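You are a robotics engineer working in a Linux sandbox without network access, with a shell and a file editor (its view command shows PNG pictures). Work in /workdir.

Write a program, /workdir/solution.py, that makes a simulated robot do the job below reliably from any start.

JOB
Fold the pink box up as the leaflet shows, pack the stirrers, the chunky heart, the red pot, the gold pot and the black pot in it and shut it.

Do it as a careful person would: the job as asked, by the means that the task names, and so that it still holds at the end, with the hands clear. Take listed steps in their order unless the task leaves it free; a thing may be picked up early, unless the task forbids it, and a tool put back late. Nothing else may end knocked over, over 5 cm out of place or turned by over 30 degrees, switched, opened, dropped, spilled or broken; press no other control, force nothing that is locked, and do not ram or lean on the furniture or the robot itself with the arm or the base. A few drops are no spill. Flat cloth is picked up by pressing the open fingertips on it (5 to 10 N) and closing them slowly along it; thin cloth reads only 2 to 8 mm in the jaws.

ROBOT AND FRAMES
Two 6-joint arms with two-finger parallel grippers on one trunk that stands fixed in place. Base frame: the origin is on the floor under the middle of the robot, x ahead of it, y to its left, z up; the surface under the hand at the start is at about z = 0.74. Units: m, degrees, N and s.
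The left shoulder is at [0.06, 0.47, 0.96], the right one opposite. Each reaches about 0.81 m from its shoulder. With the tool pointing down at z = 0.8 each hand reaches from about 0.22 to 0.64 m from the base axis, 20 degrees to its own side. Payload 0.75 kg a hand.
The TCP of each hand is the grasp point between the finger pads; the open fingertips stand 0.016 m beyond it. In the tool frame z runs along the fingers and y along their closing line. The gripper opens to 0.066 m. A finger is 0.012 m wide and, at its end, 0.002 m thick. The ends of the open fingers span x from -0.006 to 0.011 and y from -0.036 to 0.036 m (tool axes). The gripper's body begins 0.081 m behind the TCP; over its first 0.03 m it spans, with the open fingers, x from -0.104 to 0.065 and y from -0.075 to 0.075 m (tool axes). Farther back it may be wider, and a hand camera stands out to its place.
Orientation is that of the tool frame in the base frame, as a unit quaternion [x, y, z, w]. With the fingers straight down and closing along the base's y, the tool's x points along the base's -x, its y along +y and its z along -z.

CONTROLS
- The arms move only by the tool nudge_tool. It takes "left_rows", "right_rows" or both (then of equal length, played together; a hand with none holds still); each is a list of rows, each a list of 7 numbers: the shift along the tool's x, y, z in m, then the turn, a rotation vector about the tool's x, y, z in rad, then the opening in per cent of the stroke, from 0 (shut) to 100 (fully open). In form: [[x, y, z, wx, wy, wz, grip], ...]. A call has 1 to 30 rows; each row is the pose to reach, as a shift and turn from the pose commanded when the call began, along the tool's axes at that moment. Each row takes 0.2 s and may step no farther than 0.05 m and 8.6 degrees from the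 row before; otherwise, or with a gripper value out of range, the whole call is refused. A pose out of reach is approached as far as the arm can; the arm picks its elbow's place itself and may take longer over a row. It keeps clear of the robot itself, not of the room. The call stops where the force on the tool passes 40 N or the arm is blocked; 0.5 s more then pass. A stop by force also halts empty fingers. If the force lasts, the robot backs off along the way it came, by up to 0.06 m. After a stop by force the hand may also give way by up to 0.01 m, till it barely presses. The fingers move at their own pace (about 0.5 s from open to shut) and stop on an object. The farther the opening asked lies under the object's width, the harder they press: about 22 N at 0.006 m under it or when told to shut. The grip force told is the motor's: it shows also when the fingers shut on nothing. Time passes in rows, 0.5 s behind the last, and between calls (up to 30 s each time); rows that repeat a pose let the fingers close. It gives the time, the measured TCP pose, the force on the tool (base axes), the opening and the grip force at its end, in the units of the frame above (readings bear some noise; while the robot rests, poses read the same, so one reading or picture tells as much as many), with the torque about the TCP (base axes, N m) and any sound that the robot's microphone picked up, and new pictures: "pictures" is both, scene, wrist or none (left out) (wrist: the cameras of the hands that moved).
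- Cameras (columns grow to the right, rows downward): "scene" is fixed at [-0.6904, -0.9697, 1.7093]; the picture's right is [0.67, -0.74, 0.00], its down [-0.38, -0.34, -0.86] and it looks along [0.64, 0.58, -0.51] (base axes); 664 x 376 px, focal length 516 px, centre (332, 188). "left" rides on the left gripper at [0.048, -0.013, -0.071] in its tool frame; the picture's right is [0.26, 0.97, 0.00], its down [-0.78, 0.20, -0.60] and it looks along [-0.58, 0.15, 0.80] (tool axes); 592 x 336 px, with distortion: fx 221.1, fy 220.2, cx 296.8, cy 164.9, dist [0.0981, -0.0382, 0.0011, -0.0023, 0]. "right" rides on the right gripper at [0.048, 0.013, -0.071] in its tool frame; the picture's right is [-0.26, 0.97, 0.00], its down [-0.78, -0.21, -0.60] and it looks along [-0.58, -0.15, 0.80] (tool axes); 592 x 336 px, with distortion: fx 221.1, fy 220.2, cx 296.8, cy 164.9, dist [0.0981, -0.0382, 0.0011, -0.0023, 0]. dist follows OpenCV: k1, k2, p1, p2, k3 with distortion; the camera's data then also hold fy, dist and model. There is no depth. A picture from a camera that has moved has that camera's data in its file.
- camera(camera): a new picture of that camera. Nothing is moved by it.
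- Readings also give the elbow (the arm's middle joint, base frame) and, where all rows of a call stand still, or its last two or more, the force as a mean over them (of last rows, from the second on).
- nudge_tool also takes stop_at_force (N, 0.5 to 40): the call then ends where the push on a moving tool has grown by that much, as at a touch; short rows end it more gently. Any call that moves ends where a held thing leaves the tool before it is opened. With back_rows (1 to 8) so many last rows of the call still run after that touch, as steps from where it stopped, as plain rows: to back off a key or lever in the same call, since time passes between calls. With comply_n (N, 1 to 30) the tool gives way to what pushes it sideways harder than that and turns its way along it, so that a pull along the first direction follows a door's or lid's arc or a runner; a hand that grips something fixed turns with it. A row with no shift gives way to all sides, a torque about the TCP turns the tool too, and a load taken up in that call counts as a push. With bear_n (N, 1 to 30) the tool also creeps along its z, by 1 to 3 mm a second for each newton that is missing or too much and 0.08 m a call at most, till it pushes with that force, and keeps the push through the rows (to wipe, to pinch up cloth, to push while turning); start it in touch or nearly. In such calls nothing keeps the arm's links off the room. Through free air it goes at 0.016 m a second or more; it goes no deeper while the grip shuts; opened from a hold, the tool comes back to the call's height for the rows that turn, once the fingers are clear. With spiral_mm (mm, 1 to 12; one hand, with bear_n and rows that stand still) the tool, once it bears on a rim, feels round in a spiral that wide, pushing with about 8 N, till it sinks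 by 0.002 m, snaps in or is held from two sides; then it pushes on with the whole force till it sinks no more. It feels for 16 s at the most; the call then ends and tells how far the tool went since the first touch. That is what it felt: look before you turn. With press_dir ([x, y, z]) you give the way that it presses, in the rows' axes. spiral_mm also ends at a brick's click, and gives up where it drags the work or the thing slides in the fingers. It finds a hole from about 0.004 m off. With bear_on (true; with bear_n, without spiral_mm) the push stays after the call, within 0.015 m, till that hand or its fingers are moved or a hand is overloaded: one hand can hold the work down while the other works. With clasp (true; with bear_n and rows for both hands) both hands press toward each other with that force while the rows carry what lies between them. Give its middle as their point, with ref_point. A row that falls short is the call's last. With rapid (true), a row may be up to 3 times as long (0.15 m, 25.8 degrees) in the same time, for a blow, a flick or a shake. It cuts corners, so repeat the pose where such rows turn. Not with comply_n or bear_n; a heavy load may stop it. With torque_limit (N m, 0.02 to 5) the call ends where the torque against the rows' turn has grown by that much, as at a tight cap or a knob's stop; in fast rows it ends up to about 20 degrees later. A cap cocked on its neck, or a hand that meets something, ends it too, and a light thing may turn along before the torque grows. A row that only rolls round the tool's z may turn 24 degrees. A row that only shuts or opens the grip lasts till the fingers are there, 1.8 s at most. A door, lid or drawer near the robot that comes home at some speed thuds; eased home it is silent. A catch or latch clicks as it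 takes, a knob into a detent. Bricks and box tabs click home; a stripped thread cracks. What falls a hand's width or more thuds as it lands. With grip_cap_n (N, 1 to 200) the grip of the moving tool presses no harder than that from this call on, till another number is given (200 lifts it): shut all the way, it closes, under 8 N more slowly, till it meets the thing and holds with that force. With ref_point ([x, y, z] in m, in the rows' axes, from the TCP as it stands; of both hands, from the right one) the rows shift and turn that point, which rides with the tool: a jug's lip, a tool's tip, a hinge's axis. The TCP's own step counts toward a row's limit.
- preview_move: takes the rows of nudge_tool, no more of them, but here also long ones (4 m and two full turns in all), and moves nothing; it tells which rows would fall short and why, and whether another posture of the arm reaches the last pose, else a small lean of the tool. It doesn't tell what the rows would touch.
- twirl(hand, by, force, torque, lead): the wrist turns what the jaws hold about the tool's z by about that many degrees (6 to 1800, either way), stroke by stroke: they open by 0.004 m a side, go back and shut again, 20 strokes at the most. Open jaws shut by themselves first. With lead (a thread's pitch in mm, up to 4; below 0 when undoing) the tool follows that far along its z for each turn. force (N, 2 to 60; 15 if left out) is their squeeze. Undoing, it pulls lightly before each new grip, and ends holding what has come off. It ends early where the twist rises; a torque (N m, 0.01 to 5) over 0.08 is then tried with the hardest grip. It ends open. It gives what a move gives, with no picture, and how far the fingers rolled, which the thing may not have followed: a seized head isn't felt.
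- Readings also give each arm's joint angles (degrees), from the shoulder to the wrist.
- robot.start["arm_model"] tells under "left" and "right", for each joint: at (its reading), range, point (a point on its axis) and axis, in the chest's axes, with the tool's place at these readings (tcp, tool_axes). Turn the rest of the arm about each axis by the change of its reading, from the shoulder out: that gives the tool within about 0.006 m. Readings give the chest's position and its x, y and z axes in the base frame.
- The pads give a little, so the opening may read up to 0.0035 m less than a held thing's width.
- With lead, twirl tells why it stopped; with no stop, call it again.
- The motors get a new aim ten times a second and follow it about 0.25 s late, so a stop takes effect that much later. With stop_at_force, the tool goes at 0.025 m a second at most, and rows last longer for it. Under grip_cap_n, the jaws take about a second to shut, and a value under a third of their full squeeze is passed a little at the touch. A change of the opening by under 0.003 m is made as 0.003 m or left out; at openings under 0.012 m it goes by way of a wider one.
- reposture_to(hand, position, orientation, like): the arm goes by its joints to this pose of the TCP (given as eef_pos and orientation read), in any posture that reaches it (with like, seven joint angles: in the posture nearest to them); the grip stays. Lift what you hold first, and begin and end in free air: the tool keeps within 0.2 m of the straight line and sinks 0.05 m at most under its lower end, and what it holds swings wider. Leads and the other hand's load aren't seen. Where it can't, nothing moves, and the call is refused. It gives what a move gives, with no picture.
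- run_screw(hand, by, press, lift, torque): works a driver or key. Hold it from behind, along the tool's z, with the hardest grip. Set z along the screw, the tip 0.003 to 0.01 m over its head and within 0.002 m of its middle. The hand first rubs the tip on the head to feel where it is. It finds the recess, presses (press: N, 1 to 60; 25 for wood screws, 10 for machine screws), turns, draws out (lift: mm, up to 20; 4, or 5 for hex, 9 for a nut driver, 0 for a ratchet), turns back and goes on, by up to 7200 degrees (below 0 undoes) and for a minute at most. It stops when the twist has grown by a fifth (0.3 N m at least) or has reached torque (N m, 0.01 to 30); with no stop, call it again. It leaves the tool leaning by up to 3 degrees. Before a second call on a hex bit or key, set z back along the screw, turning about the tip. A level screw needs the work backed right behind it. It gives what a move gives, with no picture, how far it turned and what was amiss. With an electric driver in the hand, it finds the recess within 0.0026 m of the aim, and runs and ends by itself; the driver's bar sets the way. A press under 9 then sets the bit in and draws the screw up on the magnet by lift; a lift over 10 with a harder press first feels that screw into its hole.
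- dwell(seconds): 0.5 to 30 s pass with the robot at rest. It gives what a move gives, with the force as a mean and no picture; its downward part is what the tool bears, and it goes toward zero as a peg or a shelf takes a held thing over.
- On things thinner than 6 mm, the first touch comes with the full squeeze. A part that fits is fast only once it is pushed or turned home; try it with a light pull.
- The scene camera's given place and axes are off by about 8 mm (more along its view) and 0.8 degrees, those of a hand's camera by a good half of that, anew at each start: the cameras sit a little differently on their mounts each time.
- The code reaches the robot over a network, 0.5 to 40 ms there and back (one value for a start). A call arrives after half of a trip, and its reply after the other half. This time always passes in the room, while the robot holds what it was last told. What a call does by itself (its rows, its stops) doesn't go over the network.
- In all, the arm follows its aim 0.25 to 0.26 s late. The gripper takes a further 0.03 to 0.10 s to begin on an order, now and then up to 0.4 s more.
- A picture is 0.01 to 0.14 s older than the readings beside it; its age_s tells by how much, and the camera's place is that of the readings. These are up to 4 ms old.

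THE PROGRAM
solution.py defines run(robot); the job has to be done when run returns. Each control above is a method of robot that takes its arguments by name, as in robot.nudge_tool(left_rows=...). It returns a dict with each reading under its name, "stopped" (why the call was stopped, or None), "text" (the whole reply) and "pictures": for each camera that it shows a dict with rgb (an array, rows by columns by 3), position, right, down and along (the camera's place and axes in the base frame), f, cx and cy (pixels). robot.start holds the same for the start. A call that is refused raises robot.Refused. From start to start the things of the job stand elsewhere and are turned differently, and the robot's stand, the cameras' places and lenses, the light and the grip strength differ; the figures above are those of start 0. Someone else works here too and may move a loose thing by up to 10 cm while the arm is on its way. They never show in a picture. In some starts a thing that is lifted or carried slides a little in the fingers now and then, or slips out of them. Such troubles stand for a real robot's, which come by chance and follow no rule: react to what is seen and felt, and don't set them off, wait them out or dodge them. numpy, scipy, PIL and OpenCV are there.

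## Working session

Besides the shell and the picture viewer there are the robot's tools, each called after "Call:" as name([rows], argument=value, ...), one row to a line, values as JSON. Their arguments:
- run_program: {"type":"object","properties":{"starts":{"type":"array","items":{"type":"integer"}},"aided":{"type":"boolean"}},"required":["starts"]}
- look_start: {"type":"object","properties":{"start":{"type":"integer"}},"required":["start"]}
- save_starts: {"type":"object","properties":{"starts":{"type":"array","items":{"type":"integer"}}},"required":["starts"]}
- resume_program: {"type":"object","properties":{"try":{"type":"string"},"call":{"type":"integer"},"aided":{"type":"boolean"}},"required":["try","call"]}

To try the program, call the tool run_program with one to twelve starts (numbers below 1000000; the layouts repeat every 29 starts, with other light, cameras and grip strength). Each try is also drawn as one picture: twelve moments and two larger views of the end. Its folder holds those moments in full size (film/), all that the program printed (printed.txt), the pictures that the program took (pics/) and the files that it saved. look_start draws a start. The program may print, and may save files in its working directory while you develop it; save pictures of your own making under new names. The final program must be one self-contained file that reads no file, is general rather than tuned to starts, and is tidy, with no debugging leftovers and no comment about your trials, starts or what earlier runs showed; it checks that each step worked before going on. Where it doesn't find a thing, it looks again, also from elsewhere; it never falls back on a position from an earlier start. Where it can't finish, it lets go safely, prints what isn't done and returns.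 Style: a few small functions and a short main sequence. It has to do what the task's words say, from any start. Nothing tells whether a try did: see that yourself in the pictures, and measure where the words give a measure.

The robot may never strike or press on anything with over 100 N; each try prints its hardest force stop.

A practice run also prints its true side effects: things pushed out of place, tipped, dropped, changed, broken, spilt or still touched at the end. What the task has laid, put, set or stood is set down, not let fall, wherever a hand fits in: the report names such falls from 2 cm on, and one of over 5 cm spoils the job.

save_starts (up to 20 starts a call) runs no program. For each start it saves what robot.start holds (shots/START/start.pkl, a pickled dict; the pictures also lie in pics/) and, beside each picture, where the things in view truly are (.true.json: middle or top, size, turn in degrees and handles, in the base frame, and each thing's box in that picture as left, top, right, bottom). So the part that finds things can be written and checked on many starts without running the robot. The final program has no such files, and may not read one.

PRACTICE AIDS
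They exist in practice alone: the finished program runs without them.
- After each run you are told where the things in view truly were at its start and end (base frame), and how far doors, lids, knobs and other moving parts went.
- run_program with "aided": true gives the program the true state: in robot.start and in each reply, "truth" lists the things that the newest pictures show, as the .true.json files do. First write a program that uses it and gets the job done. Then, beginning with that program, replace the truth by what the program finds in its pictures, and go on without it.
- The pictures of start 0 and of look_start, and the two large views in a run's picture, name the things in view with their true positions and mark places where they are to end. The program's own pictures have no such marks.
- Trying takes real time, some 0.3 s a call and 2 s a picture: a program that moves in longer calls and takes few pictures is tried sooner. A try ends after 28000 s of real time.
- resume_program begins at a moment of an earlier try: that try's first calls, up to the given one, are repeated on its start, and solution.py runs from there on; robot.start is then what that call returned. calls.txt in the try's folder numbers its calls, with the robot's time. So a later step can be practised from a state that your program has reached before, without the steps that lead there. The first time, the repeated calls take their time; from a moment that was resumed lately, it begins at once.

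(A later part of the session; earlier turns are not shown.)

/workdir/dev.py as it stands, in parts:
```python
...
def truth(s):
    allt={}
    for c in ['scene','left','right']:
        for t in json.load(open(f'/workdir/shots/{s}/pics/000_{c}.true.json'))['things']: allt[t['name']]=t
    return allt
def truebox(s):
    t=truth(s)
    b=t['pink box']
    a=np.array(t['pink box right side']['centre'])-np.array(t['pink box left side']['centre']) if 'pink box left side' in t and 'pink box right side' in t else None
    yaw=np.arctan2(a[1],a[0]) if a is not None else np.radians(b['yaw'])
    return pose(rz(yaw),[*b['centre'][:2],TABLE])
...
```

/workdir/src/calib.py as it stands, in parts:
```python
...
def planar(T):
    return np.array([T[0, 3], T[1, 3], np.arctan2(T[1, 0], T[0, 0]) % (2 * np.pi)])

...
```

```bash
cd /workdir && ls && wc -l src/*.py
```

```text
__pycache__
base_torque.py
build.sh
dev.py
fit0.py
fit1.py
fit2.py
fit3.py
fit4.py
fit5.py
fit6.py
fit7.py
last.sh
mont.py
pics
runs
shots
solution.py
src
start0
tmp
  188 src/arm.py
   70 src/base.py
  193 src/calib.py
   25 src/cam.py
   74 src/devrun.py
   37 src/e1.py
   34 src/e10.py
   28 src/e2.py
    7 src/e3.py
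   29 src/e4.py
   18 src/e5.py
   21 src/e6.py
   22 src/e7.py
   23 src/e8.py
   14 src/e9.py
   19 src/hands.py
  802 total
```

```bash
cd /workdir && cat src/base.py src/cam.py src/arm.py
```

```text
import time, pickle
import cv2
import numpy as np
from scipy import ndimage
from scipy.spatial.transform import Rotation as Rot

HANDS = ("left", "right")
SIGN = {"left": -1.0, "right": 1.0}
TABLE = 0.74
UPPER, FORE, HAND = np.hypot(0.0594, 0.3), 0.3, 0.2
UPPER_LEAN = np.arctan2(0.0594, 0.3)
TOOL0 = np.array([[0, 0, 1.0], [0, 1, 0], [-1, 0, 0]])
LIMITS = np.radians([[-175, 175], [-104, 70], [2, 178], [-168, 168], [-105, 126], [-168, 168]])

def rx(a):
    c, s = np.cos(a), np.sin(a)
    return np.array([[1, 0, 0], [0, c, -s], [0, s, c]])
def ry(a):
    c, s = np.cos(a), np.sin(a)
    return np.array([[c, 0, s], [0, 1, 0], [-s, 0, c]])
def rz(a):
    c, s = np.cos(a), np.sin(a)
    return np.array([[c, -s, 0], [s, c, 0], [0, 0, 1]])
def unit(v):
    v = np.asarray(v, float)
    return v / np.linalg.norm(v)
def pose(R=np.eye(3), p=(0, 0, 0)):
    T = np.eye(4)
    T[:3, :3], T[:3, 3] = R, p
    return T
def inv(T):
    return pose(T[:3, :3].T, -T[:3, :3].T @ T[:3, 3])
def apply(T, pts):
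    return np.asarray(pts, float) @ T[:3, :3].T + T[:3, 3]
def rotvec(R):
    return Rot.from_matrix(R).as_rotvec()
def rotmat(v):
    return cv2.Rodrigues(np.asarray(v, float))[0]
def shoulder(hand):
    return np.array([0.06, -0.47 * SIGN[hand], 0.96])

def fk(hand, q):
    s = SIGN[hand]
    R = rz(s * q[0])
    elbow = shoulder(hand) + R @ ry(q[1] + UPPER_LEAN)[:, 2] * UPPER
    R = R @ ry(q[1] + q[2] - np.pi / 2)
    wrist = elbow + R[:, 0] * FORE
    R = R @ rx(s * q[3]) @ ry(q[4]) @ rx(s * q[5])
    return pose(R @ TOOL0, wrist + R[:, 0] * HAND)

def ik(hand, T, near=None):
    s = SIGN[hand]
    w = T[:3, 3] - HAND * T[:3, 2] - shoulder(hand)
    d = np.linalg.norm(w)
    if d > UPPER + FORE - 1e-4:
        return None
    yaw = np.arctan2(w[1], w[0])
    line = np.arctan2(np.hypot(w[0], w[1]), w[2])
    q2 = line - np.arccos((UPPER**2 + d * d - FORE**2) / (2 * UPPER * d)) - UPPER_LEAN
    fore = line + np.arccos((FORE**2 + d * d - UPPER**2) / (2 * FORE * d))
    M = (rz(yaw) @ ry(fore - np.pi / 2)).T @ T[:3, :3] @ TOOL0.T
    q4, q5, q6 = np.arctan2(M[1, 0], -M[2, 0]), np.arccos(np.clip(M[0, 0], -1, 1)), np.arctan2(M[0, 1], M[0, 2])
    return np.array([s * yaw, q2, fore - q2, s * q4, q5, s * q6])

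def joints(reply, hand):
    return np.radians(np.delete(reply[hand + "_joint angles"], 2))

def down(yaw=0.0, pitch=0.0, roll=0.0):
    """tool down, tool -x toward azimuth yaw; pitch tilts the fingers toward that azimuth"""
    return rz(np.radians(yaw)) @ ry(-np.radians(pitch)) @ rx(np.radians(roll)) @ np.diag([-1.0, 1, -1])

def cam_pose(pic):
    R = np.column_stack([pic["right"], pic["down"], pic["along"]])
    u, _, vt = np.linalg.svd(R)
    return pose(u @ vt, pic["position"])

def project(pic, pts):
    """Pixels of points given in the camera's frame."""
    z = np.maximum(pts[..., 2], 1e-4)
    x, y = pts[..., 0] / z, pts[..., 1] / z
    if "dist" in pic:
        k1, k2, p1, p2, k3 = pic["dist"]
        r2 = np.minimum(x * x + y * y, 2.6)
        k = 1 + r2 * (k1 + r2 * (k2 + r2 * k3))
        x, y = x * k + 2 * p1 * x * y + p2 * (r2 + 2 * x * x), y * k + p1 * (r2 + 2 * y * y) + 2 * p2 * x * y
    return np.stack([pic["f"] * x + pic["cx"], pic.get("fy", pic["f"]) * y + pic["cy"]], -1)

def top_view(pic, T, xs, ys, z=0.0):
    """The picture resampled on the plane z of the frame in which the camera has the pose T."""
    X, Y = np.meshgrid(xs, ys)
    pts = apply(inv(T), np.stack([X, Y, np.full_like(X, z)], -1))
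    uv = project(pic, pts).astype(np.float32)
    h, w = pic["rgb"].shape[:2]
    ok = (pts[..., 2] > 0.02) & (uv[..., 0] > 1) & (uv[..., 0] < w - 2) & (uv[..., 1] > 1) & (uv[..., 1] < h - 2)
    return cv2.remap(pic["rgb"], uv[..., 0], uv[..., 1], cv2.INTER_LINEAR), ok

# ---------------------------------------------------------------- arms
STROKE = 0.066
TIP = np.array([0.004, 0.0, 0.016])
COMPLIANCE = np.array([0.007, 0.0038, 0.0044, 0.025, 0.027, 0.05])
FRICTION = np.radians([0.27, 0.53, 0.46, 0.15, 0.15, 0.3])

class Trouble(Exception):
    """A step that cannot be carried out."""

def twist(x):
    return pose(rotmat(x[:3]), x[3:6])

def blend(A, B, t):
    return pose(A[:3, :3] @ rotmat(t * rotvec(A[:3, :3].T @ B[:3, :3])), A[:3, 3] + t * (B[:3, 3] - A[:3, 3]))

def apart(A, B):
    return np.linalg.norm(A[:3, 3] - B[:3, 3]), np.linalg.norm(rotvec(A[:3, :3].T @ B[:3, :3]))

def read_pose(reply, hand):
    return pose(Rot.from_quat(reply[hand + "_orientation"]).as_matrix(), reply[hand + "_eef_pos"])

def leverage(hand, q):
    """How far the weight of the arm acts from the shoulder, the elbow and the wrist."""
    fore = np.sin(q[1] + q[2])
    wrist = fore * np.cos(q[4]) + np.cos(q[1] + q[2]) * np.sin(q[4]) * np.cos(q[3])
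    return np.array([0, 0.5 * np.sin(q[1] + UPPER_LEAN) + 0.5 * fore - 0.8, fore - 0.9, 0, wrist, 0])

def droop(q):
    """How far the soft joints hang below their command."""
    fore, back = np.sin(q[1] + q[2]), np.cos(q[1] + q[2])
    hand = fore * np.cos(q[4]) + back * np.sin(q[4]) * np.cos(q[3])
    return np.radians([0, 0.78 * np.sin(q[1] + UPPER_LEAN) + 0.62 * fore + 0.18 * hand, 0.69 * fore,
                       -0.7 * fore * np.sin(q[4]) * np.sin(q[3]), 0.33 * (fore * np.cos(q[3]) * np.cos(q[4]) + back * np.sin(q[4])), 0])

def give(hand, q, force):
    """How far the command has to lead the joints for the fingertips to push with a force."""
    if not force.any():
        return 0.0
    tip = apply(fk(hand, q), TIP)
    return COMPLIANCE * [(apply(fk(hand, q + 1e-6 * e), TIP) - tip) @ force * 1e6 for e in np.eye(6)]

def true_joints(hand, q, error):
    return q + error[:6] + np.array([0, error[6], error[7], 0, error[8], 0]) * leverage(hand, q)

class Arm:
    """One arm: its calibration, its last command and its last reading."""

    def __init__(self, hand, start):
        self.hand = hand
        self.error = np.zeros(15)
        self.mount = inv(read_pose(start, hand)) @ cam_pose(start["pictures"][hand])
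        self.grip, self.bias, self.push = STROKE, np.zeros(6), np.zeros(3)
        self.note(start)
        self.restart()

    def note(self, reply):
        self.read, self.q = read_pose(reply, self.hand), joints(reply, self.hand)
        self.gap = reply[self.hand + "_finger_gap"]
        self.force = np.array(reply[self.hand + "_contact_force"])

    def restart(self):
        """The command has been set to the measured pose."""
        self.cmd, self.aim, self.aim_q, self.lead = self.read, self.tool(), self.q, np.zeros(6)

    def correction(self, q, error=None):
        return fk(self.hand, true_joints(self.hand, q, self.error if error is None else error)) @ inv(fk(self.hand, q))

    def tool(self):
        return self.correction(self.q) @ self.read

    def motors(self, T):
        q = ik(self.hand, T)
        if q is not None:
            q = q - (true_joints(self.hand, q - self.error[:6], self.error) - q + self.error[:6])
        return q

    def reaches(self, T, margin=0.04):
        q = self.motors(T)
        return q is not None and bool(np.all(q > LIMITS[:, 0] + margin) and np.all(q < LIMITS[:, 1] - margin)) and q[2] > 0.3 and q[4] > 0.12

    def commands(self, path, push=None):
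        """Commanded poses for a path of true poses, leading each joint by its friction and load."""
        out, before = [], self.push
        self.push = before if push is None else np.array(push, float)
        for i, T in enumerate(path):
            q = self.motors(T)
            if not self.reaches(T, 0.0):
                raise Trouble(f"the {self.hand} arm does not reach {T[:3, 3].round(3)}")
            self.lead = np.clip(self.lead + (q - self.aim_q) / np.radians(0.15), -1, 1)
            self.aim, self.aim_q = T, q
            force = before + (self.push - before) * (i + 1) / len(path)
            out.append(fk(self.hand, q + self.lead * FRICTION - droop(q) - self.bias + give(self.hand, q, force)))
        return out

class Rig:
    """The robot with both arms."""

    def __init__(self, robot):
        self.robot = robot
        self.reply = robot.start
        self.left, self.right = self.arms = [Arm(hand, robot.start) for hand in HANDS]

    def call(self, name, **args):
        self.reply = getattr(self.robot, name)(**args)
        for arm in self.arms:
            if arm.hand + "_eef_pos" in self.reply:
                arm.note(self.reply)
        return self.reply

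    def send(self, plans, **options):
        """Plays lists of (commanded pose, opening), one per arm; tells whether they ran to their end."""
        count = max(len(p) for p in plans.values())
        for first in range(0, count, 30):
            args = {}
            for arm, plan in plans.items():
                part = (plan + plan[-1:] * count)[first:min(first + 30, count)]
                steps = [(inv(arm.cmd) @ T, gap) for T, gap in part]
                args[arm.hand + "_rows"] = [[*map(float, D[:3, 3]), *map(float, rotvec(D[:3, :3])), float(np.clip(100 * gap / STROKE, 0, 100))] for D, gap in steps]
                arm.cmd, arm.grip = part[-1]
            if self.call("nudge_tool", **args, **options)["stopped"]:
                for arm in plans:
                    arm.restart()
                return False
        return True

    def move(self, paths, speed=0.03, gaps={}, pushes={}, **options):
        """Leads the arms through their lists of true poses, at most `speed` metres a row.

        An arm's opening is one value or one for each pose; its push grows evenly to the given force."""
        legs = max(len(p) for p in paths.values())
        ways = {arm: [arm.aim] + list(p) + list(p[-1:]) * (legs - len(p)) for arm, p in paths.items()}
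        marks = []
        for i in range(legs):
            spans = [apart(w[i], w[i + 1]) for w in ways.values()]
            n = int(max(max(d / min(speed, 0.034), a / min(0.115, 8 * speed)) for d, a in spans)) + 1
            marks += [(i, (k + 1) / n) for k in range(n)]
        plans = {}
        for arm, w in ways.items():
            gap = gaps.get(arm, arm.grip)
            openings = np.interp([i + t for i, t in marks], range(legs + 1), [arm.grip, *gap] if np.ndim(gap) else [gap] * (legs + 1))
            plans[arm] = list(zip(arm.commands([blend(w[i], w[i + 1], t) for i, t in marks], pushes.get(arm)), openings))
        return self.send(plans, **options)

    def go(self, arm, *poses, gap=None, push=None, **options):
        return self.move({arm: poses}, gaps={} if gap is None else {arm: gap}, pushes={arm: push}, **options)

    def press(self, arm, force):
        return self.go(arm, arm.aim, arm.aim, push=force)

    def settle(self, *arms):
        """In free air: learns how far the joints rest from their aim and takes that out."""
        for arm in arms:
            miss = arm.q - arm.aim_q
            arm.bias = np.clip(arm.bias + 0.8 * miss, -0.02, 0.02)
            arm.lead = np.clip(arm.lead - miss / np.radians(0.1), -1, 1)
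        self.move({arm: [arm.aim] for arm in arms})

    def jump(self, arm, T):
        """Goes to a pose in free air by the joints, which also makes the command known exactly."""
        q = arm.motors(T)
        arm.cmd = fk(arm.hand, q - droop(q))
        self.call("reposture_to", hand=arm.hand, position=arm.cmd[:3, 3].tolist(), orientation=Rot.from_matrix(arm.cmd[:3, :3]).as_quat().tolist(), like=np.degrees(np.insert(q, 2, 0)).tolist())
        arm.aim, arm.aim_q, arm.lead = T, q, np.zeros(6)

    def look(self, source):
        """A picture with the pose of its camera as the motors tell it."""
        pic = self.call("camera", camera=getattr(source, "hand", source))["pictures"][getattr(source, "hand", source)]
        return View(pic, source if isinstance(source, Arm) else None)

class View:
    def __init__(self, pic, arm):
        self.pic, self.arm, self.told = pic, arm, cam_pose(pic)
        self.q = None if arm is None else arm.q
        self.gap = None if arm is None else arm.gap
        rgb = pic["rgb"].astype(np.float32)
        self.red, self.value = rgb[..., 0] - rgb[..., 1], rgb.max(2)

    def camera(self, error=None):
        if self.arm is None:
            return self.told @ twist(SCENE_ERROR if error is None else error)
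        error = self.arm.error if error is None else error
        return self.arm.correction(self.q, error) @ self.told @ twist(error[9:])

    def pixels(self, T, pts):
        return project(self.pic, apply(inv(T), pts))

SCENE_ERROR = np.zeros(6)
```

```bash
cd /workdir && cat src/calib.py src/hands.py src/devrun.py src/e4.py src/e8.py src/e9.py build.sh last.sh dev.py
```

```text
# ---------------------------------------------------------------- the flat blank and the calibration on it
CARD = 0.0026
HALF_OUTLINE = np.array([
    (0, -193.8), (34, -193.8), (38, -196.7), (66, -196.7), (70, -193.8), (91.6, -193.8), (93.6, -144.4), (100, -143.2),
    (135.7, -143.2), (145.8, -123.2), (145.8, -86), (147.7, -83), (147.7, 83), (145.8, 86), (145.8, 122.4), (135.7, 142.3),
    (100, 142.3), (97, 144.5), (111.2, 153), (124.4, 170.3), (135.2, 191.5), (135.2, 278), (92.4, 294.8), (87.7, 300.7),
    (75.6, 344.1), (0, 344.1)]) / 1000
OUTLINE = np.vstack([HALF_OUTLINE[:-1], HALF_OUTLINE[:0:-1] * [-1, 1]])
FINGER_LINES = np.array([[(-0.8, 32.9, 16), (8.9, 32.9, 15.9)], [(-14.6, 36.5, -24), (-0.8, 32.9, 16)], [(8.9, 35.1, 16), (17.2, 51.5, -24)]]) / 1000

def along_lines(lines, spacing):
    """Points spread over line segments, with the segments' directions."""
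    pts, dirs = [], []
    for a, b in lines:
        n = int(np.linalg.norm(b - a) / spacing)
        pts += [a + (b - a) * (i + 1) / (n + 1) for i in range(n)]
        dirs += [unit(b - a)] * n
    return np.array(pts), np.array(dirs)

RIM = np.c_[OUTLINE, np.full(len(OUTLINE), CARD)]
RIM_EDGES = along_lines([(a, b) for a, b in zip(RIM, np.roll(RIM, -1, 0)) if np.linalg.norm(b - a) > 0.015], 0.005)
FINGER_EDGES = along_lines([*FINGER_LINES, *(FINGER_LINES[:, ::-1] * [1, -1, 1])], 0.002)

def cross_lines(view, T, edges, reach):
    """Pixel lines across projected edges, running from their left to their right side."""
    pts, dirs = edges
    uv = view.pixels(T, pts)
    t = view.pixels(T, pts + dirs * 1e-3) - uv
    t /= np.linalg.norm(t, axis=1, keepdims=True) + 1e-9
    normal = np.c_[-t[:, 1], t[:, 0]]
    steps = np.arange(-reach - 6, reach + 6.01, 0.5)
    xy = (uv[:, None] + steps[:, None] * normal[:, None]).astype(np.float32)
    local = apply(inv(T), pts)
    h, w = view.value.shape
    inside = (local[:, 2] > 0.03) & (np.hypot(local[:, 0], local[:, 1]) < 1.5 * local[:, 2]) & np.all((uv > 5) & (uv < [w - 6, h - 6]), 1)
    return xy, normal, steps, inside

def sample(image, xy):
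    return cv2.remap(image, xy[..., 0], xy[..., 1], cv2.INTER_LINEAR, borderMode=cv2.BORDER_REPLICATE)

def peaks(strength, allowed, xy):
    """The strongest allowed peak on each line, to a fraction of a pixel, and its strength."""
    top = allowed & (strength >= np.roll(strength, 1, 1)) & (strength > np.roll(strength, -1, 1))
    score = np.where(top, strength, 0)
    i, k = score.argmax(1).clip(1, strength.shape[1] - 2), np.arange(len(xy))
    a, b, c = strength[k, i - 1], strength[k, i], strength[k, i + 1]
    shift = np.clip(0.5 * (a - c) / np.minimum(a - 2 * b + c, -1e-6), -1, 1)
    return xy[k, i] + shift[:, None] * (xy[k, i + 1] - xy[k, i]), score[k, i]

def match_rim(view, T, reach):
    """Finds the blank's outline, pink inside and lit but not pink outside; T is the camera in the box's frame."""
    xy, normal, steps, inside = cross_lines(view, T, RIM_EDGES, reach)
    red, value = sample(view.red, xy), sample(view.value, xy)
    within, beyond = np.roll(value, 6, 1), np.roll(value, -10, 1)
    allowed = (beyond > 0.35 * within) & (np.roll(red, 6, 1) > 0.12 * within) & (np.roll(red, -10, 1) < 0.06 * beyond) & (np.abs(steps) <= reach)
    found, strength = peaks(-ndimage.gaussian_filter1d(red, 2, axis=1, order=1), allowed, xy)
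    ok = inside & (strength > 1.2)
    return RIM_EDGES[0][ok], found[ok], normal[ok]

def match_fingers(view, T, reach):
    """Finds the dark open fingers; T is the camera in the tool's frame."""
    xy, normal, steps, inside = cross_lines(view, T, FINGER_EDGES, reach)
    value = sample(view.value, xy)[:, ::-1]
    found, strength = peaks(ndimage.gaussian_filter1d(value, 2, axis=1, order=1), (np.roll(value, 7, 1) < 75) & (np.abs(steps) <= reach), xy[:, ::-1])
    ok = inside & (strength > 4)
    return FINGER_EDGES[0][ok], found[ok], normal[ok]

def misfit(view, T, match):
    pts, found, normal = match
    return ((view.pixels(T, pts) - found) * normal).sum(1)

def solve(residuals, spread, scale, start=None):
    """Robust least squares with a normal prior of the given spread around zero."""
    x = np.zeros(len(spread)) if start is None else np.array(start, float)
    for _ in range(5):
        r = residuals(x)
        J = np.column_stack([(residuals(x + 1e-3 * s * e) - r) * 1e3 for s, e in zip(spread, np.eye(len(x)))])
        z = x / spread
        for _ in range(6):
            w = 1 / (scale**2 + (r + J @ (z - x / spread))**2) / 4
            z = np.linalg.solve(J.T @ (w[:, None] * J) + np.eye(len(x)), J.T @ (w * (J @ (x / spread) - r)))
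        done, x = np.abs(z - x / spread).max() < 0.02, z * spread
        if done:
            break
    return x

def flat(x, y, yaw):
    return pose(rz(yaw), [x, y, TABLE])

def planar(T):
    return np.array([T[0, 3], T[1, 3], np.arctan2(T[1, 0], T[0, 0]) % (2 * np.pi)])

def search_blank(view, near=None):
    """The best place of the blank's shape among the pink and blue of a picture, and its score."""
    cell = 0.004
    xs, ys = np.arange(-0.1, 0.9, cell), np.arange(-0.7, 0.5, cell)
    rgb, ok = top_view(view.pic, view.camera(), xs, ys, TABLE + CARD)
    r, g, b = np.moveaxis(rgb.astype(np.float32) + 1, 2, 0)
    lit = ok & (np.maximum(r, b) > 50)
    pink = lit & (r > 1.15 * g) & (b > 0.72 * g)
    evidence = pink.astype(np.float32) - (lit & (r < 1.03 * g) & (b > 0.9 * r))
    best, half = (-np.inf, None), 100
    for yaw in np.radians(np.arange(110, 251, 3)):
        shape = np.zeros((2 * half + 1,) * 2, np.uint8)
        cv2.fillPoly(shape, [np.round(OUTLINE @ rz(yaw)[:2, :2].T / cell + half).astype(np.int32)], 1)
        kernel = 2 * shape.astype(np.float32) - cv2.dilate(shape, np.ones((17, 17), np.uint8))
        score = cv2.filter2D(evidence, -1, kernel, borderType=cv2.BORDER_CONSTANT)
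        if near is not None:
            score -= 3e4 * ((xs[None] - near[0, 3])**2 + (ys[:, None] - near[1, 3])**2) + 1e3 * apart(flat(0, 0, yaw), near)[1]**2
        i, j = np.unravel_index(score.argmax(), score.shape)
        best = max(best, (score[i, j], flat(xs[j], ys[i], yaw)), key=lambda found: found[0])
    return best[1], best[0] * cell**2 / cv2.contourArea(OUTLINE.astype(np.float32))

def fit_rim(view, box, reaches=(24, 14, 8, 5, 3)):
    """Matches the outline with the camera left free; None unless the fit is close."""
    T = inv(box) @ view.camera()
    for reach in reaches:
        match = match_rim(view, T, reach)
        if len(match[0]) < 30:
            return None
        T = T @ twist(solve(lambda x: misfit(view, T @ twist(x), match), np.array([0.04] * 3 + [0.006] * 3) * reach / 12, reach / 8))
    close = np.abs(misfit(view, T, match)) < 0.8
    return tuple(part[close] for part in match) if close.mean() > 0.8 and close.sum() > 40 else None

ARM_SPREAD = np.r_[np.radians([1, 1, 1, 3, 3, 3, 1, 0.7, 0.5, 0.4, 0.4, 0.4]), [0.004] * 3]

def fit_mount(view):
    """Finds the fingers in a hand's picture, which tells how its camera sits."""
    arm, x = view.arm, np.zeros(6)
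    for reach in (26, 16, 8, 4, 3):
        match = match_fingers(view, arm.mount @ twist(x), reach)
        x = solve(lambda x: misfit(view, arm.mount @ twist(x), match), ARM_SPREAD[9:], reach / 10, x)
    close = np.abs(misfit(view, arm.mount @ twist(x), match)) < 0.5
    return (tuple(part[close] for part in match), x) if close.sum() > 55 else None

def adjust(rig, boxes, rims, fingers):
    """Fits both arms' errors and the places of the blank to all matched pictures at once."""
    def residuals(x):
        errors = {rig.left: x[:15], rig.right: x[15:30]}
        places = [inv(B @ pose(rz(d[2]), [d[0], d[1], 0])) for B, d in zip(boxes, x[30:].reshape(-1, 3))]
        return np.concatenate([misfit(v, places[k] @ v.camera(errors[v.arm]), m) for v, k, m in rims]
                              + [2 * misfit(v, v.arm.mount @ twist(errors[v.arm][9:]), m) for v, m in fingers])
    spread = np.r_[ARM_SPREAD, ARM_SPREAD, [0.1, 0.1, 0.3] * len(boxes)]
    x = np.r_[rig.left.error, rig.right.error, np.zeros(3 * len(boxes))]
    for scale in (5, 0.7):
        x = solve(residuals, spread, scale, x)
    rig.left.error, rig.right.error = x[:15], x[15:30]
    for arm in rig.arms:
        arm.aim = fk(arm.hand, true_joints(arm.hand, arm.aim_q, arm.error))
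    boxes[:] = [B @ pose(rz(d[2]), [d[0], d[1], 0]) for B, d in zip(boxes, x[30:].reshape(-1, 3))]
    return [np.median(np.abs(misfit(v, inv(boxes[k]) @ v.camera(), m))) for v, k, m in rims]

def viewpoint(arm, target, yaw, pitch, distance, roll=0.0):
    """The pose from which the hand's camera sees a point above its fingers; drawn back till the arm reaches it."""
    R = down(yaw, pitch, roll)
    T = pose(R, target - R @ (unit([-0.36, 0, 0.93]) * distance + arm.mount[:3, 3]))
    for _ in range(30):
        if ik(arm.hand, T) is not None and ik(arm.hand, T)[2] > 0.55:
            break
        T[:2, 3] += 0.01 * unit(shoulder(arm.hand)[:2] - T[:2, 3])
    return T

LOOKS = {
    "right": [((0, 0.0), 0, -8, 0.32, 0), ((0, 0.2), -25, -12, 0.25, 0), ((0.02, 0.14), 90, 10, 0.25, 0), ((0.02, -0.02), 120, 15, 0.22, 15), ((0, -0.08), 70, 0, 0.2, -15), ((0.06, 0.1), 40, 25, 0.2, 0)],
    "left": [((0, -0.1), -75, 0, 0.3, 0), ((0, -0.1), -20, 0, 0.25, -15), ((0, -0.13), -80, 0, 0.18, 0), ((0, 0.0), -80, 30, 0.27, 0), ((0.02, -0.12), -135, 5, 0.24, 15)]}
PARK = {"left": pose(down(-45), [0.3, 0.27, 0.98]), "right": pose(down(45), [0.3, -0.3, 1.0])}

def calibrate(rig):
    start = rig.robot.start["pictures"]
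    scene = View(start["scene"], None)
    found = [search_blank(scene), search_blank(View(start["right"], rig.right))]
    boxes = [max(found, key=lambda f: f[1])[0]]
    rims, fingers = [], []
    for arm in (rig.right, rig.left):
        for i, (spot, yaw, pitch, distance, roll) in enumerate(LOOKS[arm.hand]):
            T = viewpoint(arm, apply(boxes[0], [*spot, 0]), yaw, pitch, distance, roll)
            if not arm.reaches(T):
                continue
            rig.jump(arm, T) if i == 0 else rig.go(arm, T, T, T)
            view = rig.look(arm)
            mount = fit_mount(view)
            if mount and not any(v.arm is arm for v, _ in fingers):
                fingers.append((view, mount[0]))
                arm.error[9:] = mount[1]
            match = fit_rim(view, boxes[0], (10, 6, 4, 3)) if sum(v.arm is arm for v, _, _ in rims) > 1 else None
            match = match or fit_rim(view, search_blank(view, boxes[0])[0])
            if match:
                rims.append((view, 0, match))
                e = adjust(rig, boxes, rims, fingers)
            log("look", arm.hand, i, bool(mount), match and len(match[0]), np.round(e, 2), planar(boxes[0]).round(4))
        rig.go(arm, PARK[arm.hand])
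    return boxes[0]

# ---------------------------------------------------------------- hand poses
def hand_at(frame, tip, pointing, closing, offset=0.0):
    """The tool pose that puts a fingertip, `offset` along the closing line from the middle, on a point of the frame."""
    z = unit(pointing)
    y = unit(closing - z * np.dot(closing, z))
    R = np.column_stack([np.cross(y, z), y, z])
    return frame @ pose(R, np.asarray(tip, float) - R @ (TIP + [0, offset, 0]))

def slant(toward, degrees):
    """Down, leaning so that the tip goes toward a level direction."""
    a = np.radians(degrees)
    return np.sin(a) * unit([toward[0], toward[1], 0]) + [0, 0, -np.cos(a)]

def raised(T, height):
    return pose(T[:3, :3], T[:3, 3] + [0, 0, height])

def tip_of(arm, frame, offset=0.0):
    return apply(inv(frame) @ arm.tool(), TIP + [0, offset, 0])

# ---------------------------------------------------------------- DEV
import os, traceback
LOGF = []
def log(*a):
    LOGF.append(" ".join(str(x) for x in a))
np.set_printoptions(precision=4, suppress=True, linewidth=200)
class Proxy:
    def __init__(s, robot, n=0):
        s.robot, s.n, s.start, s.Refused, s.last, s.hist = robot, n, robot.start, robot.Refused, robot.start, []
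    def __getattr__(s, name):
        def f(**kw):
            s.n += 1
            r = s.last = getattr(s.robot, name)(**kw)
            if r.get("stopped"): log("STOP", s.n, r["stopped"][:150])
            for l in r["text"].split("\n"):
                if any(w in l for w in ("sound", "click", "thud", "heard", "short", "clear")): log("  !", s.n, l[:200])
            s.hist.append((s.n, name, {k: v for k, v in r.items() if k != "pictures"}))
            return r
        return f
TRUTH = {}
def tru(rig, tag=""):
    t = rig.robot.last.get("truth") or []
    TRUTH.update({x["name"].replace("pink box ", ""): x for x in t})
    short = lambda n: "".join(w[0] for w in n.split()[2:]).upper() if len(n.split()) > 3 else n.split()[-1]
    b = TRUTH.get("pink box")
    log(f"[{rig.robot.n}]", tag, b and (b["centre"], b["yaw"], b["tilt"]), " ".join(f"{short(x['name'])}={x['now']:.1f}" for x in sorted(t, key=lambda x: x["name"]) if "now" in x and abs(x["now"]) > 0.35))
MIDS = {"pink box": (0, 0), "right side": (122.2, 0), "left side": (-122.2, 0), "front wall": (0, -112), "back wall": (0, 112), "lid": (0, 219), "inner wall": (0, -169), "wall top": (0, -141),
        "right front ear": (122.9, -113), "left front ear": (-122.9, -113), "right back ear": (122.9, 113), "left back ear": (-122.9, 113)}
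def true_box(rig):
    t = {x["name"].replace("pink box ", ""): x for x in rig.robot.last.get("truth") or []}
    b = t.get("pink box") or TRUTH["pink box"]
    ks = [k for k in MIDS if k in t and abs(t[k]["centre"][2] - 0.7412) < 0.002]
    if len(ks) < 4: return flat(*b["centre"][:2], np.radians(b["yaw"]))
    A = np.array([MIDS[k] for k in ks]) / 1e3; B = np.array([t[k]["centre"][:2] for k in ks])
    a, bb = (A - A.mean(0)) @ [1, 1j], (B - B.mean(0)) @ [1, 1j]
    yaw = np.angle((bb * a.conj()).sum())
    return flat(*(B.mean(0) - rz(yaw)[:2, :2] @ A.mean(0)), yaw)
def ang(name): return TRUTH[name]["now"]
TRACK = []
_send = Rig.send
def _send_logged(rig, plans, **o):
    ok = _send(rig, plans, **o)
    if ok:
        for a in plans: TRACK.append((a.hand, ik(a.hand, a.cmd), a.q, a.lead.copy(), a.force, a.tool()[2, 3]))
    return ok
Rig.send = _send_logged
X, Y, Z = np.eye(3)
def snapshot(rig, name, **state):
    robot, rig.robot = rig.robot, None
    pickle.dump((robot.n, rig, SCENE_ERROR, TRUTH, state), open(f"state_{name}.pkl", "wb"))
    rig.robot = robot
    log("SNAP", name, robot.n)
def run(robot):
    import sys, types
    mod = sys.modules.setdefault(Arm.__module__, types.ModuleType(Arm.__module__))
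    for k, v in list(globals().items()):
        if isinstance(v, type): setattr(mod, k, v)
    t0 = time.time()
    robot = Proxy(robot)
    try:
        if RESUME:
            robot.n, rig, SCENE_ERROR[:], t, state = pickle.load(open(RESUME, "rb"))
            TRUTH.update(t)
            rig.robot = robot
            for a in rig.arms: a.__dict__.setdefault('push', np.zeros(3))
        else:
            rig, state = Rig(robot), {}
        experiment(rig, **state)
    except Exception:
        log(traceback.format_exc()); print(traceback.format_exc()[-600:])
    log("real", round(time.time() - t0), "cpu", round(time.process_time()))
    open("log.txt", "w").write("\n".join(LOGF) + "\n")
    pickle.dump(robot.hist, open("hist.pkl", "wb")); pickle.dump(TRACK, open("track.pkl", "wb"))
def experiment(rig, box=None):
    L,R=rig.arms
    if box is None:
        box=calibrate(rig); rig.go(L,L.aim); snapshot(rig,'cal',box=box)
    X,Y,Z=np.eye(3)
    def show(tag,arm,off=0,pic=None):
        if pic: rig.look(pic)
        log(tag,'tip',(tip_of(arm,box,off)*1e3).round(1),'aim',(apply(inv(box)@arm.aim,TIP+[0,off,0])*1e3).round(1),'F',arm.force)
        tru(rig)
    H=hand_at(box,[0.02,-0.06,CARD],slant([-0.2,1],40),X)
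    rig.go(L,raised(H,0.1),raised(H,0.015),gap=0);show('L above',L)
    rig.settle(L);show('L settled',L)
    rig.go(L,raised(H,-0.008),speed=0.005);show('L press',L)
    f=0.033
    def P(x,z,lean=10): return hand_at(box,[x,0.04,z],slant(X,lean),-X,f)
    rig.go(R,P(-0.154,0.12),P(-0.154,0.015));show('R above',R,f)
    rig.settle(R);show('R settled',R,f)
    rig.go(R,P(-0.154,-0.001),speed=0.004);show('R down',R,f,R)
    rig.go(R,P(-0.142,0.0),speed=0.003);show('R in',R,f,R)
    def arc(a,r): return P(-0.0965-r*np.cos(np.radians(a)),0.001+r*np.sin(np.radians(a)))
    for a in (10,20,40):
        rig.go(R,arc(a-5,0.045),arc(a,0.044),speed=0.003);show(f'arc {a}',R,f,R)
    snapshot(rig,'a',box=box)
    rig.go(R,arc(50,0.04),arc(60,0.036),speed=0.004);show(f'arc 60',R,f,R)
    for top in (90,120,150):
        rig.go(R,arc(top-15,0.036),arc(top,0.036),speed=0.005);show(f'arc {top}',R,f,L)
        rig.go(R,arc(top-15,0.038),arc(top-30,0.045),arc(top-45,0.06),arc(top-70,0.07),speed=0.008);show(f'back',R,f,L)
        rig.call('dwell',seconds=3);show('dwell',R,f)
        rig.go(R,arc(10,0.07),arc(10,0.04),*[arc(a,0.036) for a in range(20,top,10)],speed=0.008)
def experiment(rig, box=None):
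    L,R=rig.arms
    rig.go(L,L.aim);tru(rig)
    t0=true_box(rig)
    def show(tag):
        g=R.gap/2
        tru(rig,f"{tag} B{(tip_of(R,B,-g)*1e3).round(1)} A{(tip_of(R,B,g)*1e3).round(1)} gap {R.gap} {rig.reply['right_gripper_force']} {R.force} {(B[:3,:3].T@rig.reply['right_wrist_torque'])[1]:.2f}")
    cap,press=17,28
    B=box
    def P(x,z,lean,g=0.06): return hand_at(B,[x,0.0,z],slant(X,lean),X,g/2)
    x=-0.0875
    rig.go(R,P(x,0.12,2.5),P(x,0.015,2.5),gap=0.066)
    rig.go(R,P(x,CARD,2.5),speed=0.006)
    rig.press(R,[0,0,-press]);show('press')
    for top in (15,17,20,24,28,33):
        log('---',top)
        rig.go(R,R.aim,R.aim,R.aim,gap=0.03,grip_cap_n=cap);show('shut')
        rig.go(R,P(x,CARD,-top),speed=0.006);show(f'lean {top}')
        rig.call('dwell',seconds=2);show('dwell')
        rig.go(R,R.aim,gap=0.066);show('open')
        rig.go(R,P(x,CARD,2.5),speed=0.006);show('back')
        if ang('left side')>25: break
    snapshot(rig,'up',box=B)
def experiment(rig, box=None):
    L,R=rig.arms
    def show(tag):
        g=R.gap/2
        tru(rig,f"{tag} B{(tip_of(R,B,-g)*1e3).round(1)} {R.force}")
    B=box
    def P(x,z,lean=15): return hand_at(B,[x,0.05,z],slant(X,lean),X,-0.033)
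    def arc(a,r): return P(-0.0965-r*np.cos(np.radians(a)),0.001+r*np.sin(np.radians(a)))
    rig.call('dwell',seconds=20);show('rest 20')
    for top,wait in ((150,10),(150,30),(150,30),(165,30)):
        rig.go(R,*[arc(a,0.038) for a in range(45,top,15)],arc(top,0.038),speed=0.01);show(f'arc {top}')
        rig.call('dwell',seconds=wait);show(f'held {wait}')
        rig.go(R,*[arc(a,0.038) for a in range(top,30,-15)],arc(35,0.05),speed=0.015);show(f'back')
        rig.call('dwell',seconds=10);show('rest 10')
#!/bin/bash
# usage: build.sh exp [resume-state]
cd /workdir
{ for f in $(cat src/ORDER); do cat src/$f.py; done; cat src/devrun.py src/$1.py; if [ -n "$2" ]; then echo "RESUME='/workdir/runs/$2.pkl'"; else echo "RESUME=None"; fi; } > solution.py
python3 -m py_compile solution.py
cd /workdir; D=$(ls -d runs/*_start* | tail -1); echo $D; cat $D/log.txt
import json,glob,sys,os
from PIL import Image
for f in open('/workdir/src/ORDER').read().split():
    exec(open(f'/workdir/src/{f}.py').read())
np.set_printoptions(precision=4,suppress=True,linewidth=200)
log=print
def truth(s):
    allt={}
    for c in ['scene','left','right']:
        for t in json.load(open(f'/workdir/shots/{s}/pics/000_{c}.true.json'))['things']: allt[t['name']]=t
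    return allt
def truebox(s):
    t=truth(s)
    b=t['pink box']
    a=np.array(t['pink box right side']['centre'])-np.array(t['pink box left side']['centre']) if 'pink box left side' in t and 'pink box right side' in t else None
    yaw=np.arctan2(a[1],a[0]) if a is not None else np.radians(b['yaw'])
    return pose(rz(yaw),[*b['centre'][:2],TABLE])
def start(s): return pickle.load(open(f'/workdir/shots/{s}/start.pkl','rb'))
```

View /workdir/start0/pics/000_scene.png

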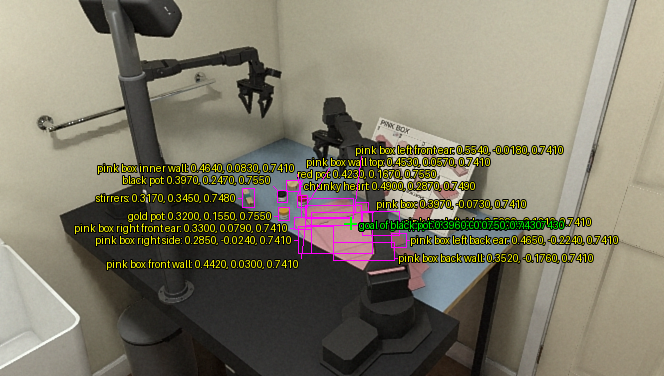

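```bash
cd /workdir && ls runs | tr '\n' ' '; ls tmp | tr '\n' ' '; ls runs/011_start11/pics | tr '\n' ' '; python3 - <<'E'
exec(open('dev.py').read())
for s in range(29):
    t=truth(s); b=planar(truebox(s))
    l=[v for k,v in t.items() if 'leaf' in k]
    print(s,b[:2].round(3),round(np.degrees(b[2])),[(x['centre'],x.get('yaw')) for x in l])
print(json.dumps(truth(11)['pink box'])); print(json.dumps(truth(11)['pink box lid'])); print(json.dumps(truth(11)['red pot']))
E
```

```text
003_start0 004_start0 005_start0 005_start13 006_start13 007_start11 008_start11 009_start11 010_start11 010_start13 011_start11 012_start11 013_start11 014_start11 015_start11 016_start11 017_start11 018_start11 019_start11 m.png m2.png scenes0.png scenes1.png scenes2.png 000_left.json 000_left.png 000_right.json 000_right.png 000_scene.json 000_scene.png 002_right.json 002_right.png 004_right.json 004_right.png 007_right.json 007_right.png 009_right.json 009_right.png 012_right.json 012_right.png 014_right.json 014_right.png 018_left.json 018_left.png 020_left.json 020_left.png 023_left.json 023_left.png 025_left.json 025_left.png 028_left.json 028_left.png 039_right.json 039_right.png 041_right.json 041_right.png 044_right.json 044_right.png 046_right.json 046_right.png 048_right.json 048_right.png 050_right.json 050_right.png 053_left.json 053_left.png 055_left.json 055_left.png 060_left.json 060_left.png 063_left.json 063_left.png 068_left.json 068_left.png 070_left.json 070_left.png 0 [ 0.397 -0.073] 157 []
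1 [ 0.335 -0.096] 198 []
2 [ 0.379 -0.1  ] 153 []
3 [ 0.4   -0.047] 162 []
4 [ 0.428 -0.074] 180 []
5 [ 0.396 -0.075] 148 []
6 [ 0.418 -0.027] 179 []
7 [ 0.414 -0.136] 170 []
8 [ 0.33 -0.06] 152 []
9 [ 0.447 -0.141] 158 []
10 [ 0.427 -0.152] 175 []
11 [ 0.345 -0.037] 166 []
12 [ 0.416 -0.146] 198 []
13 [ 0.393 -0.103] 192 []
14 [ 0.429 -0.071] 184 []
15 [ 0.293 -0.137] 152 [([0.615, -0.063, 0.873], -90.0)]
16 [ 0.366 -0.132] 168 []
17 [ 0.367 -0.12 ] 163 []
18 [ 0.412 -0.142] 191 []
19 [ 0.397 -0.094] 152 []
20 [ 0.382 -0.135] 173 []
21 [ 0.367 -0.062] 190 []
22 [ 0.432 -0.062] 183 []
23 [ 0.323 -0.031] 198 []
24 [ 0.445 -0.126] 177 []
25 [ 0.377 -0.043] 190 []
26 [ 0.392 -0.074] 196 []
27 [ 0.392 -0.148] 147 []
28 [ 0.439 -0.119] 190 []
{"name": "pink box", "centre": [0.345, -0.037, 0.741], "size": [0.193, 0.173, 0.003], "yaw": 166.0, "tilt": 0, "foot_top_z": [0.74, 0.743], "box": [227, -6, 358, 133]}Traceback (most recent call last):
  File "<stdin>", line 6, in <module>
KeyError: 'pink box lid'
```

```bash
cd /workdir && python3 mont.py shots/11/pics/000_scene.png -c 1 -s 2 -o tmp/m.png; python3 mont.py runs/011_start11/pics/002_right.png runs/011_start11/pics/004_right.png runs/011_start11/pics/018_left.png runs/011_start11/pics/025_left.png -c 2 -r 180 -s 1.2 -o tmp/m2.png; cat mont.py
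```

```text
import sys,glob
from PIL import Image, ImageDraw
def mont(files,out,cols=3,rot=0,scale=1.0,crop=None):
    ims=[]
    for f in files:
        im=Image.open(f).convert('RGB')
        if crop: im=im.crop(crop)
        if rot: im=im.rotate(rot,expand=True)
        if scale!=1: im=im.resize((int(im.width*scale),int(im.height*scale)),Image.LANCZOS)
        ImageDraw.Draw(im).text((3,3),f.split('/')[1][:14]+' '+f.split('/')[-1],fill=(255,255,0))
        ims.append(im)
    w=max(i.width for i in ims);h=max(i.height for i in ims)
    cols=min(cols,len(ims))
    M=Image.new('RGB',(w*cols,h*((len(ims)+cols-1)//cols)))
    for i,im in enumerate(ims): M.paste(im,(w*(i%cols),h*(i//cols)))
    M.save(out)
if __name__=='__main__':
    import argparse
    a=argparse.ArgumentParser();a.add_argument('files',nargs='+');a.add_argument('-o',default='tmp/m.png');a.add_argument('-c',type=int,default=3);a.add_argument('-r',type=int,default=0);a.add_argument('-s',type=float,default=1);a.add_argument('--crop',type=int,nargs=4)
    a=a.parse_args();mont(a.files,a.o,a.c,a.r,a.s,a.crop)
```

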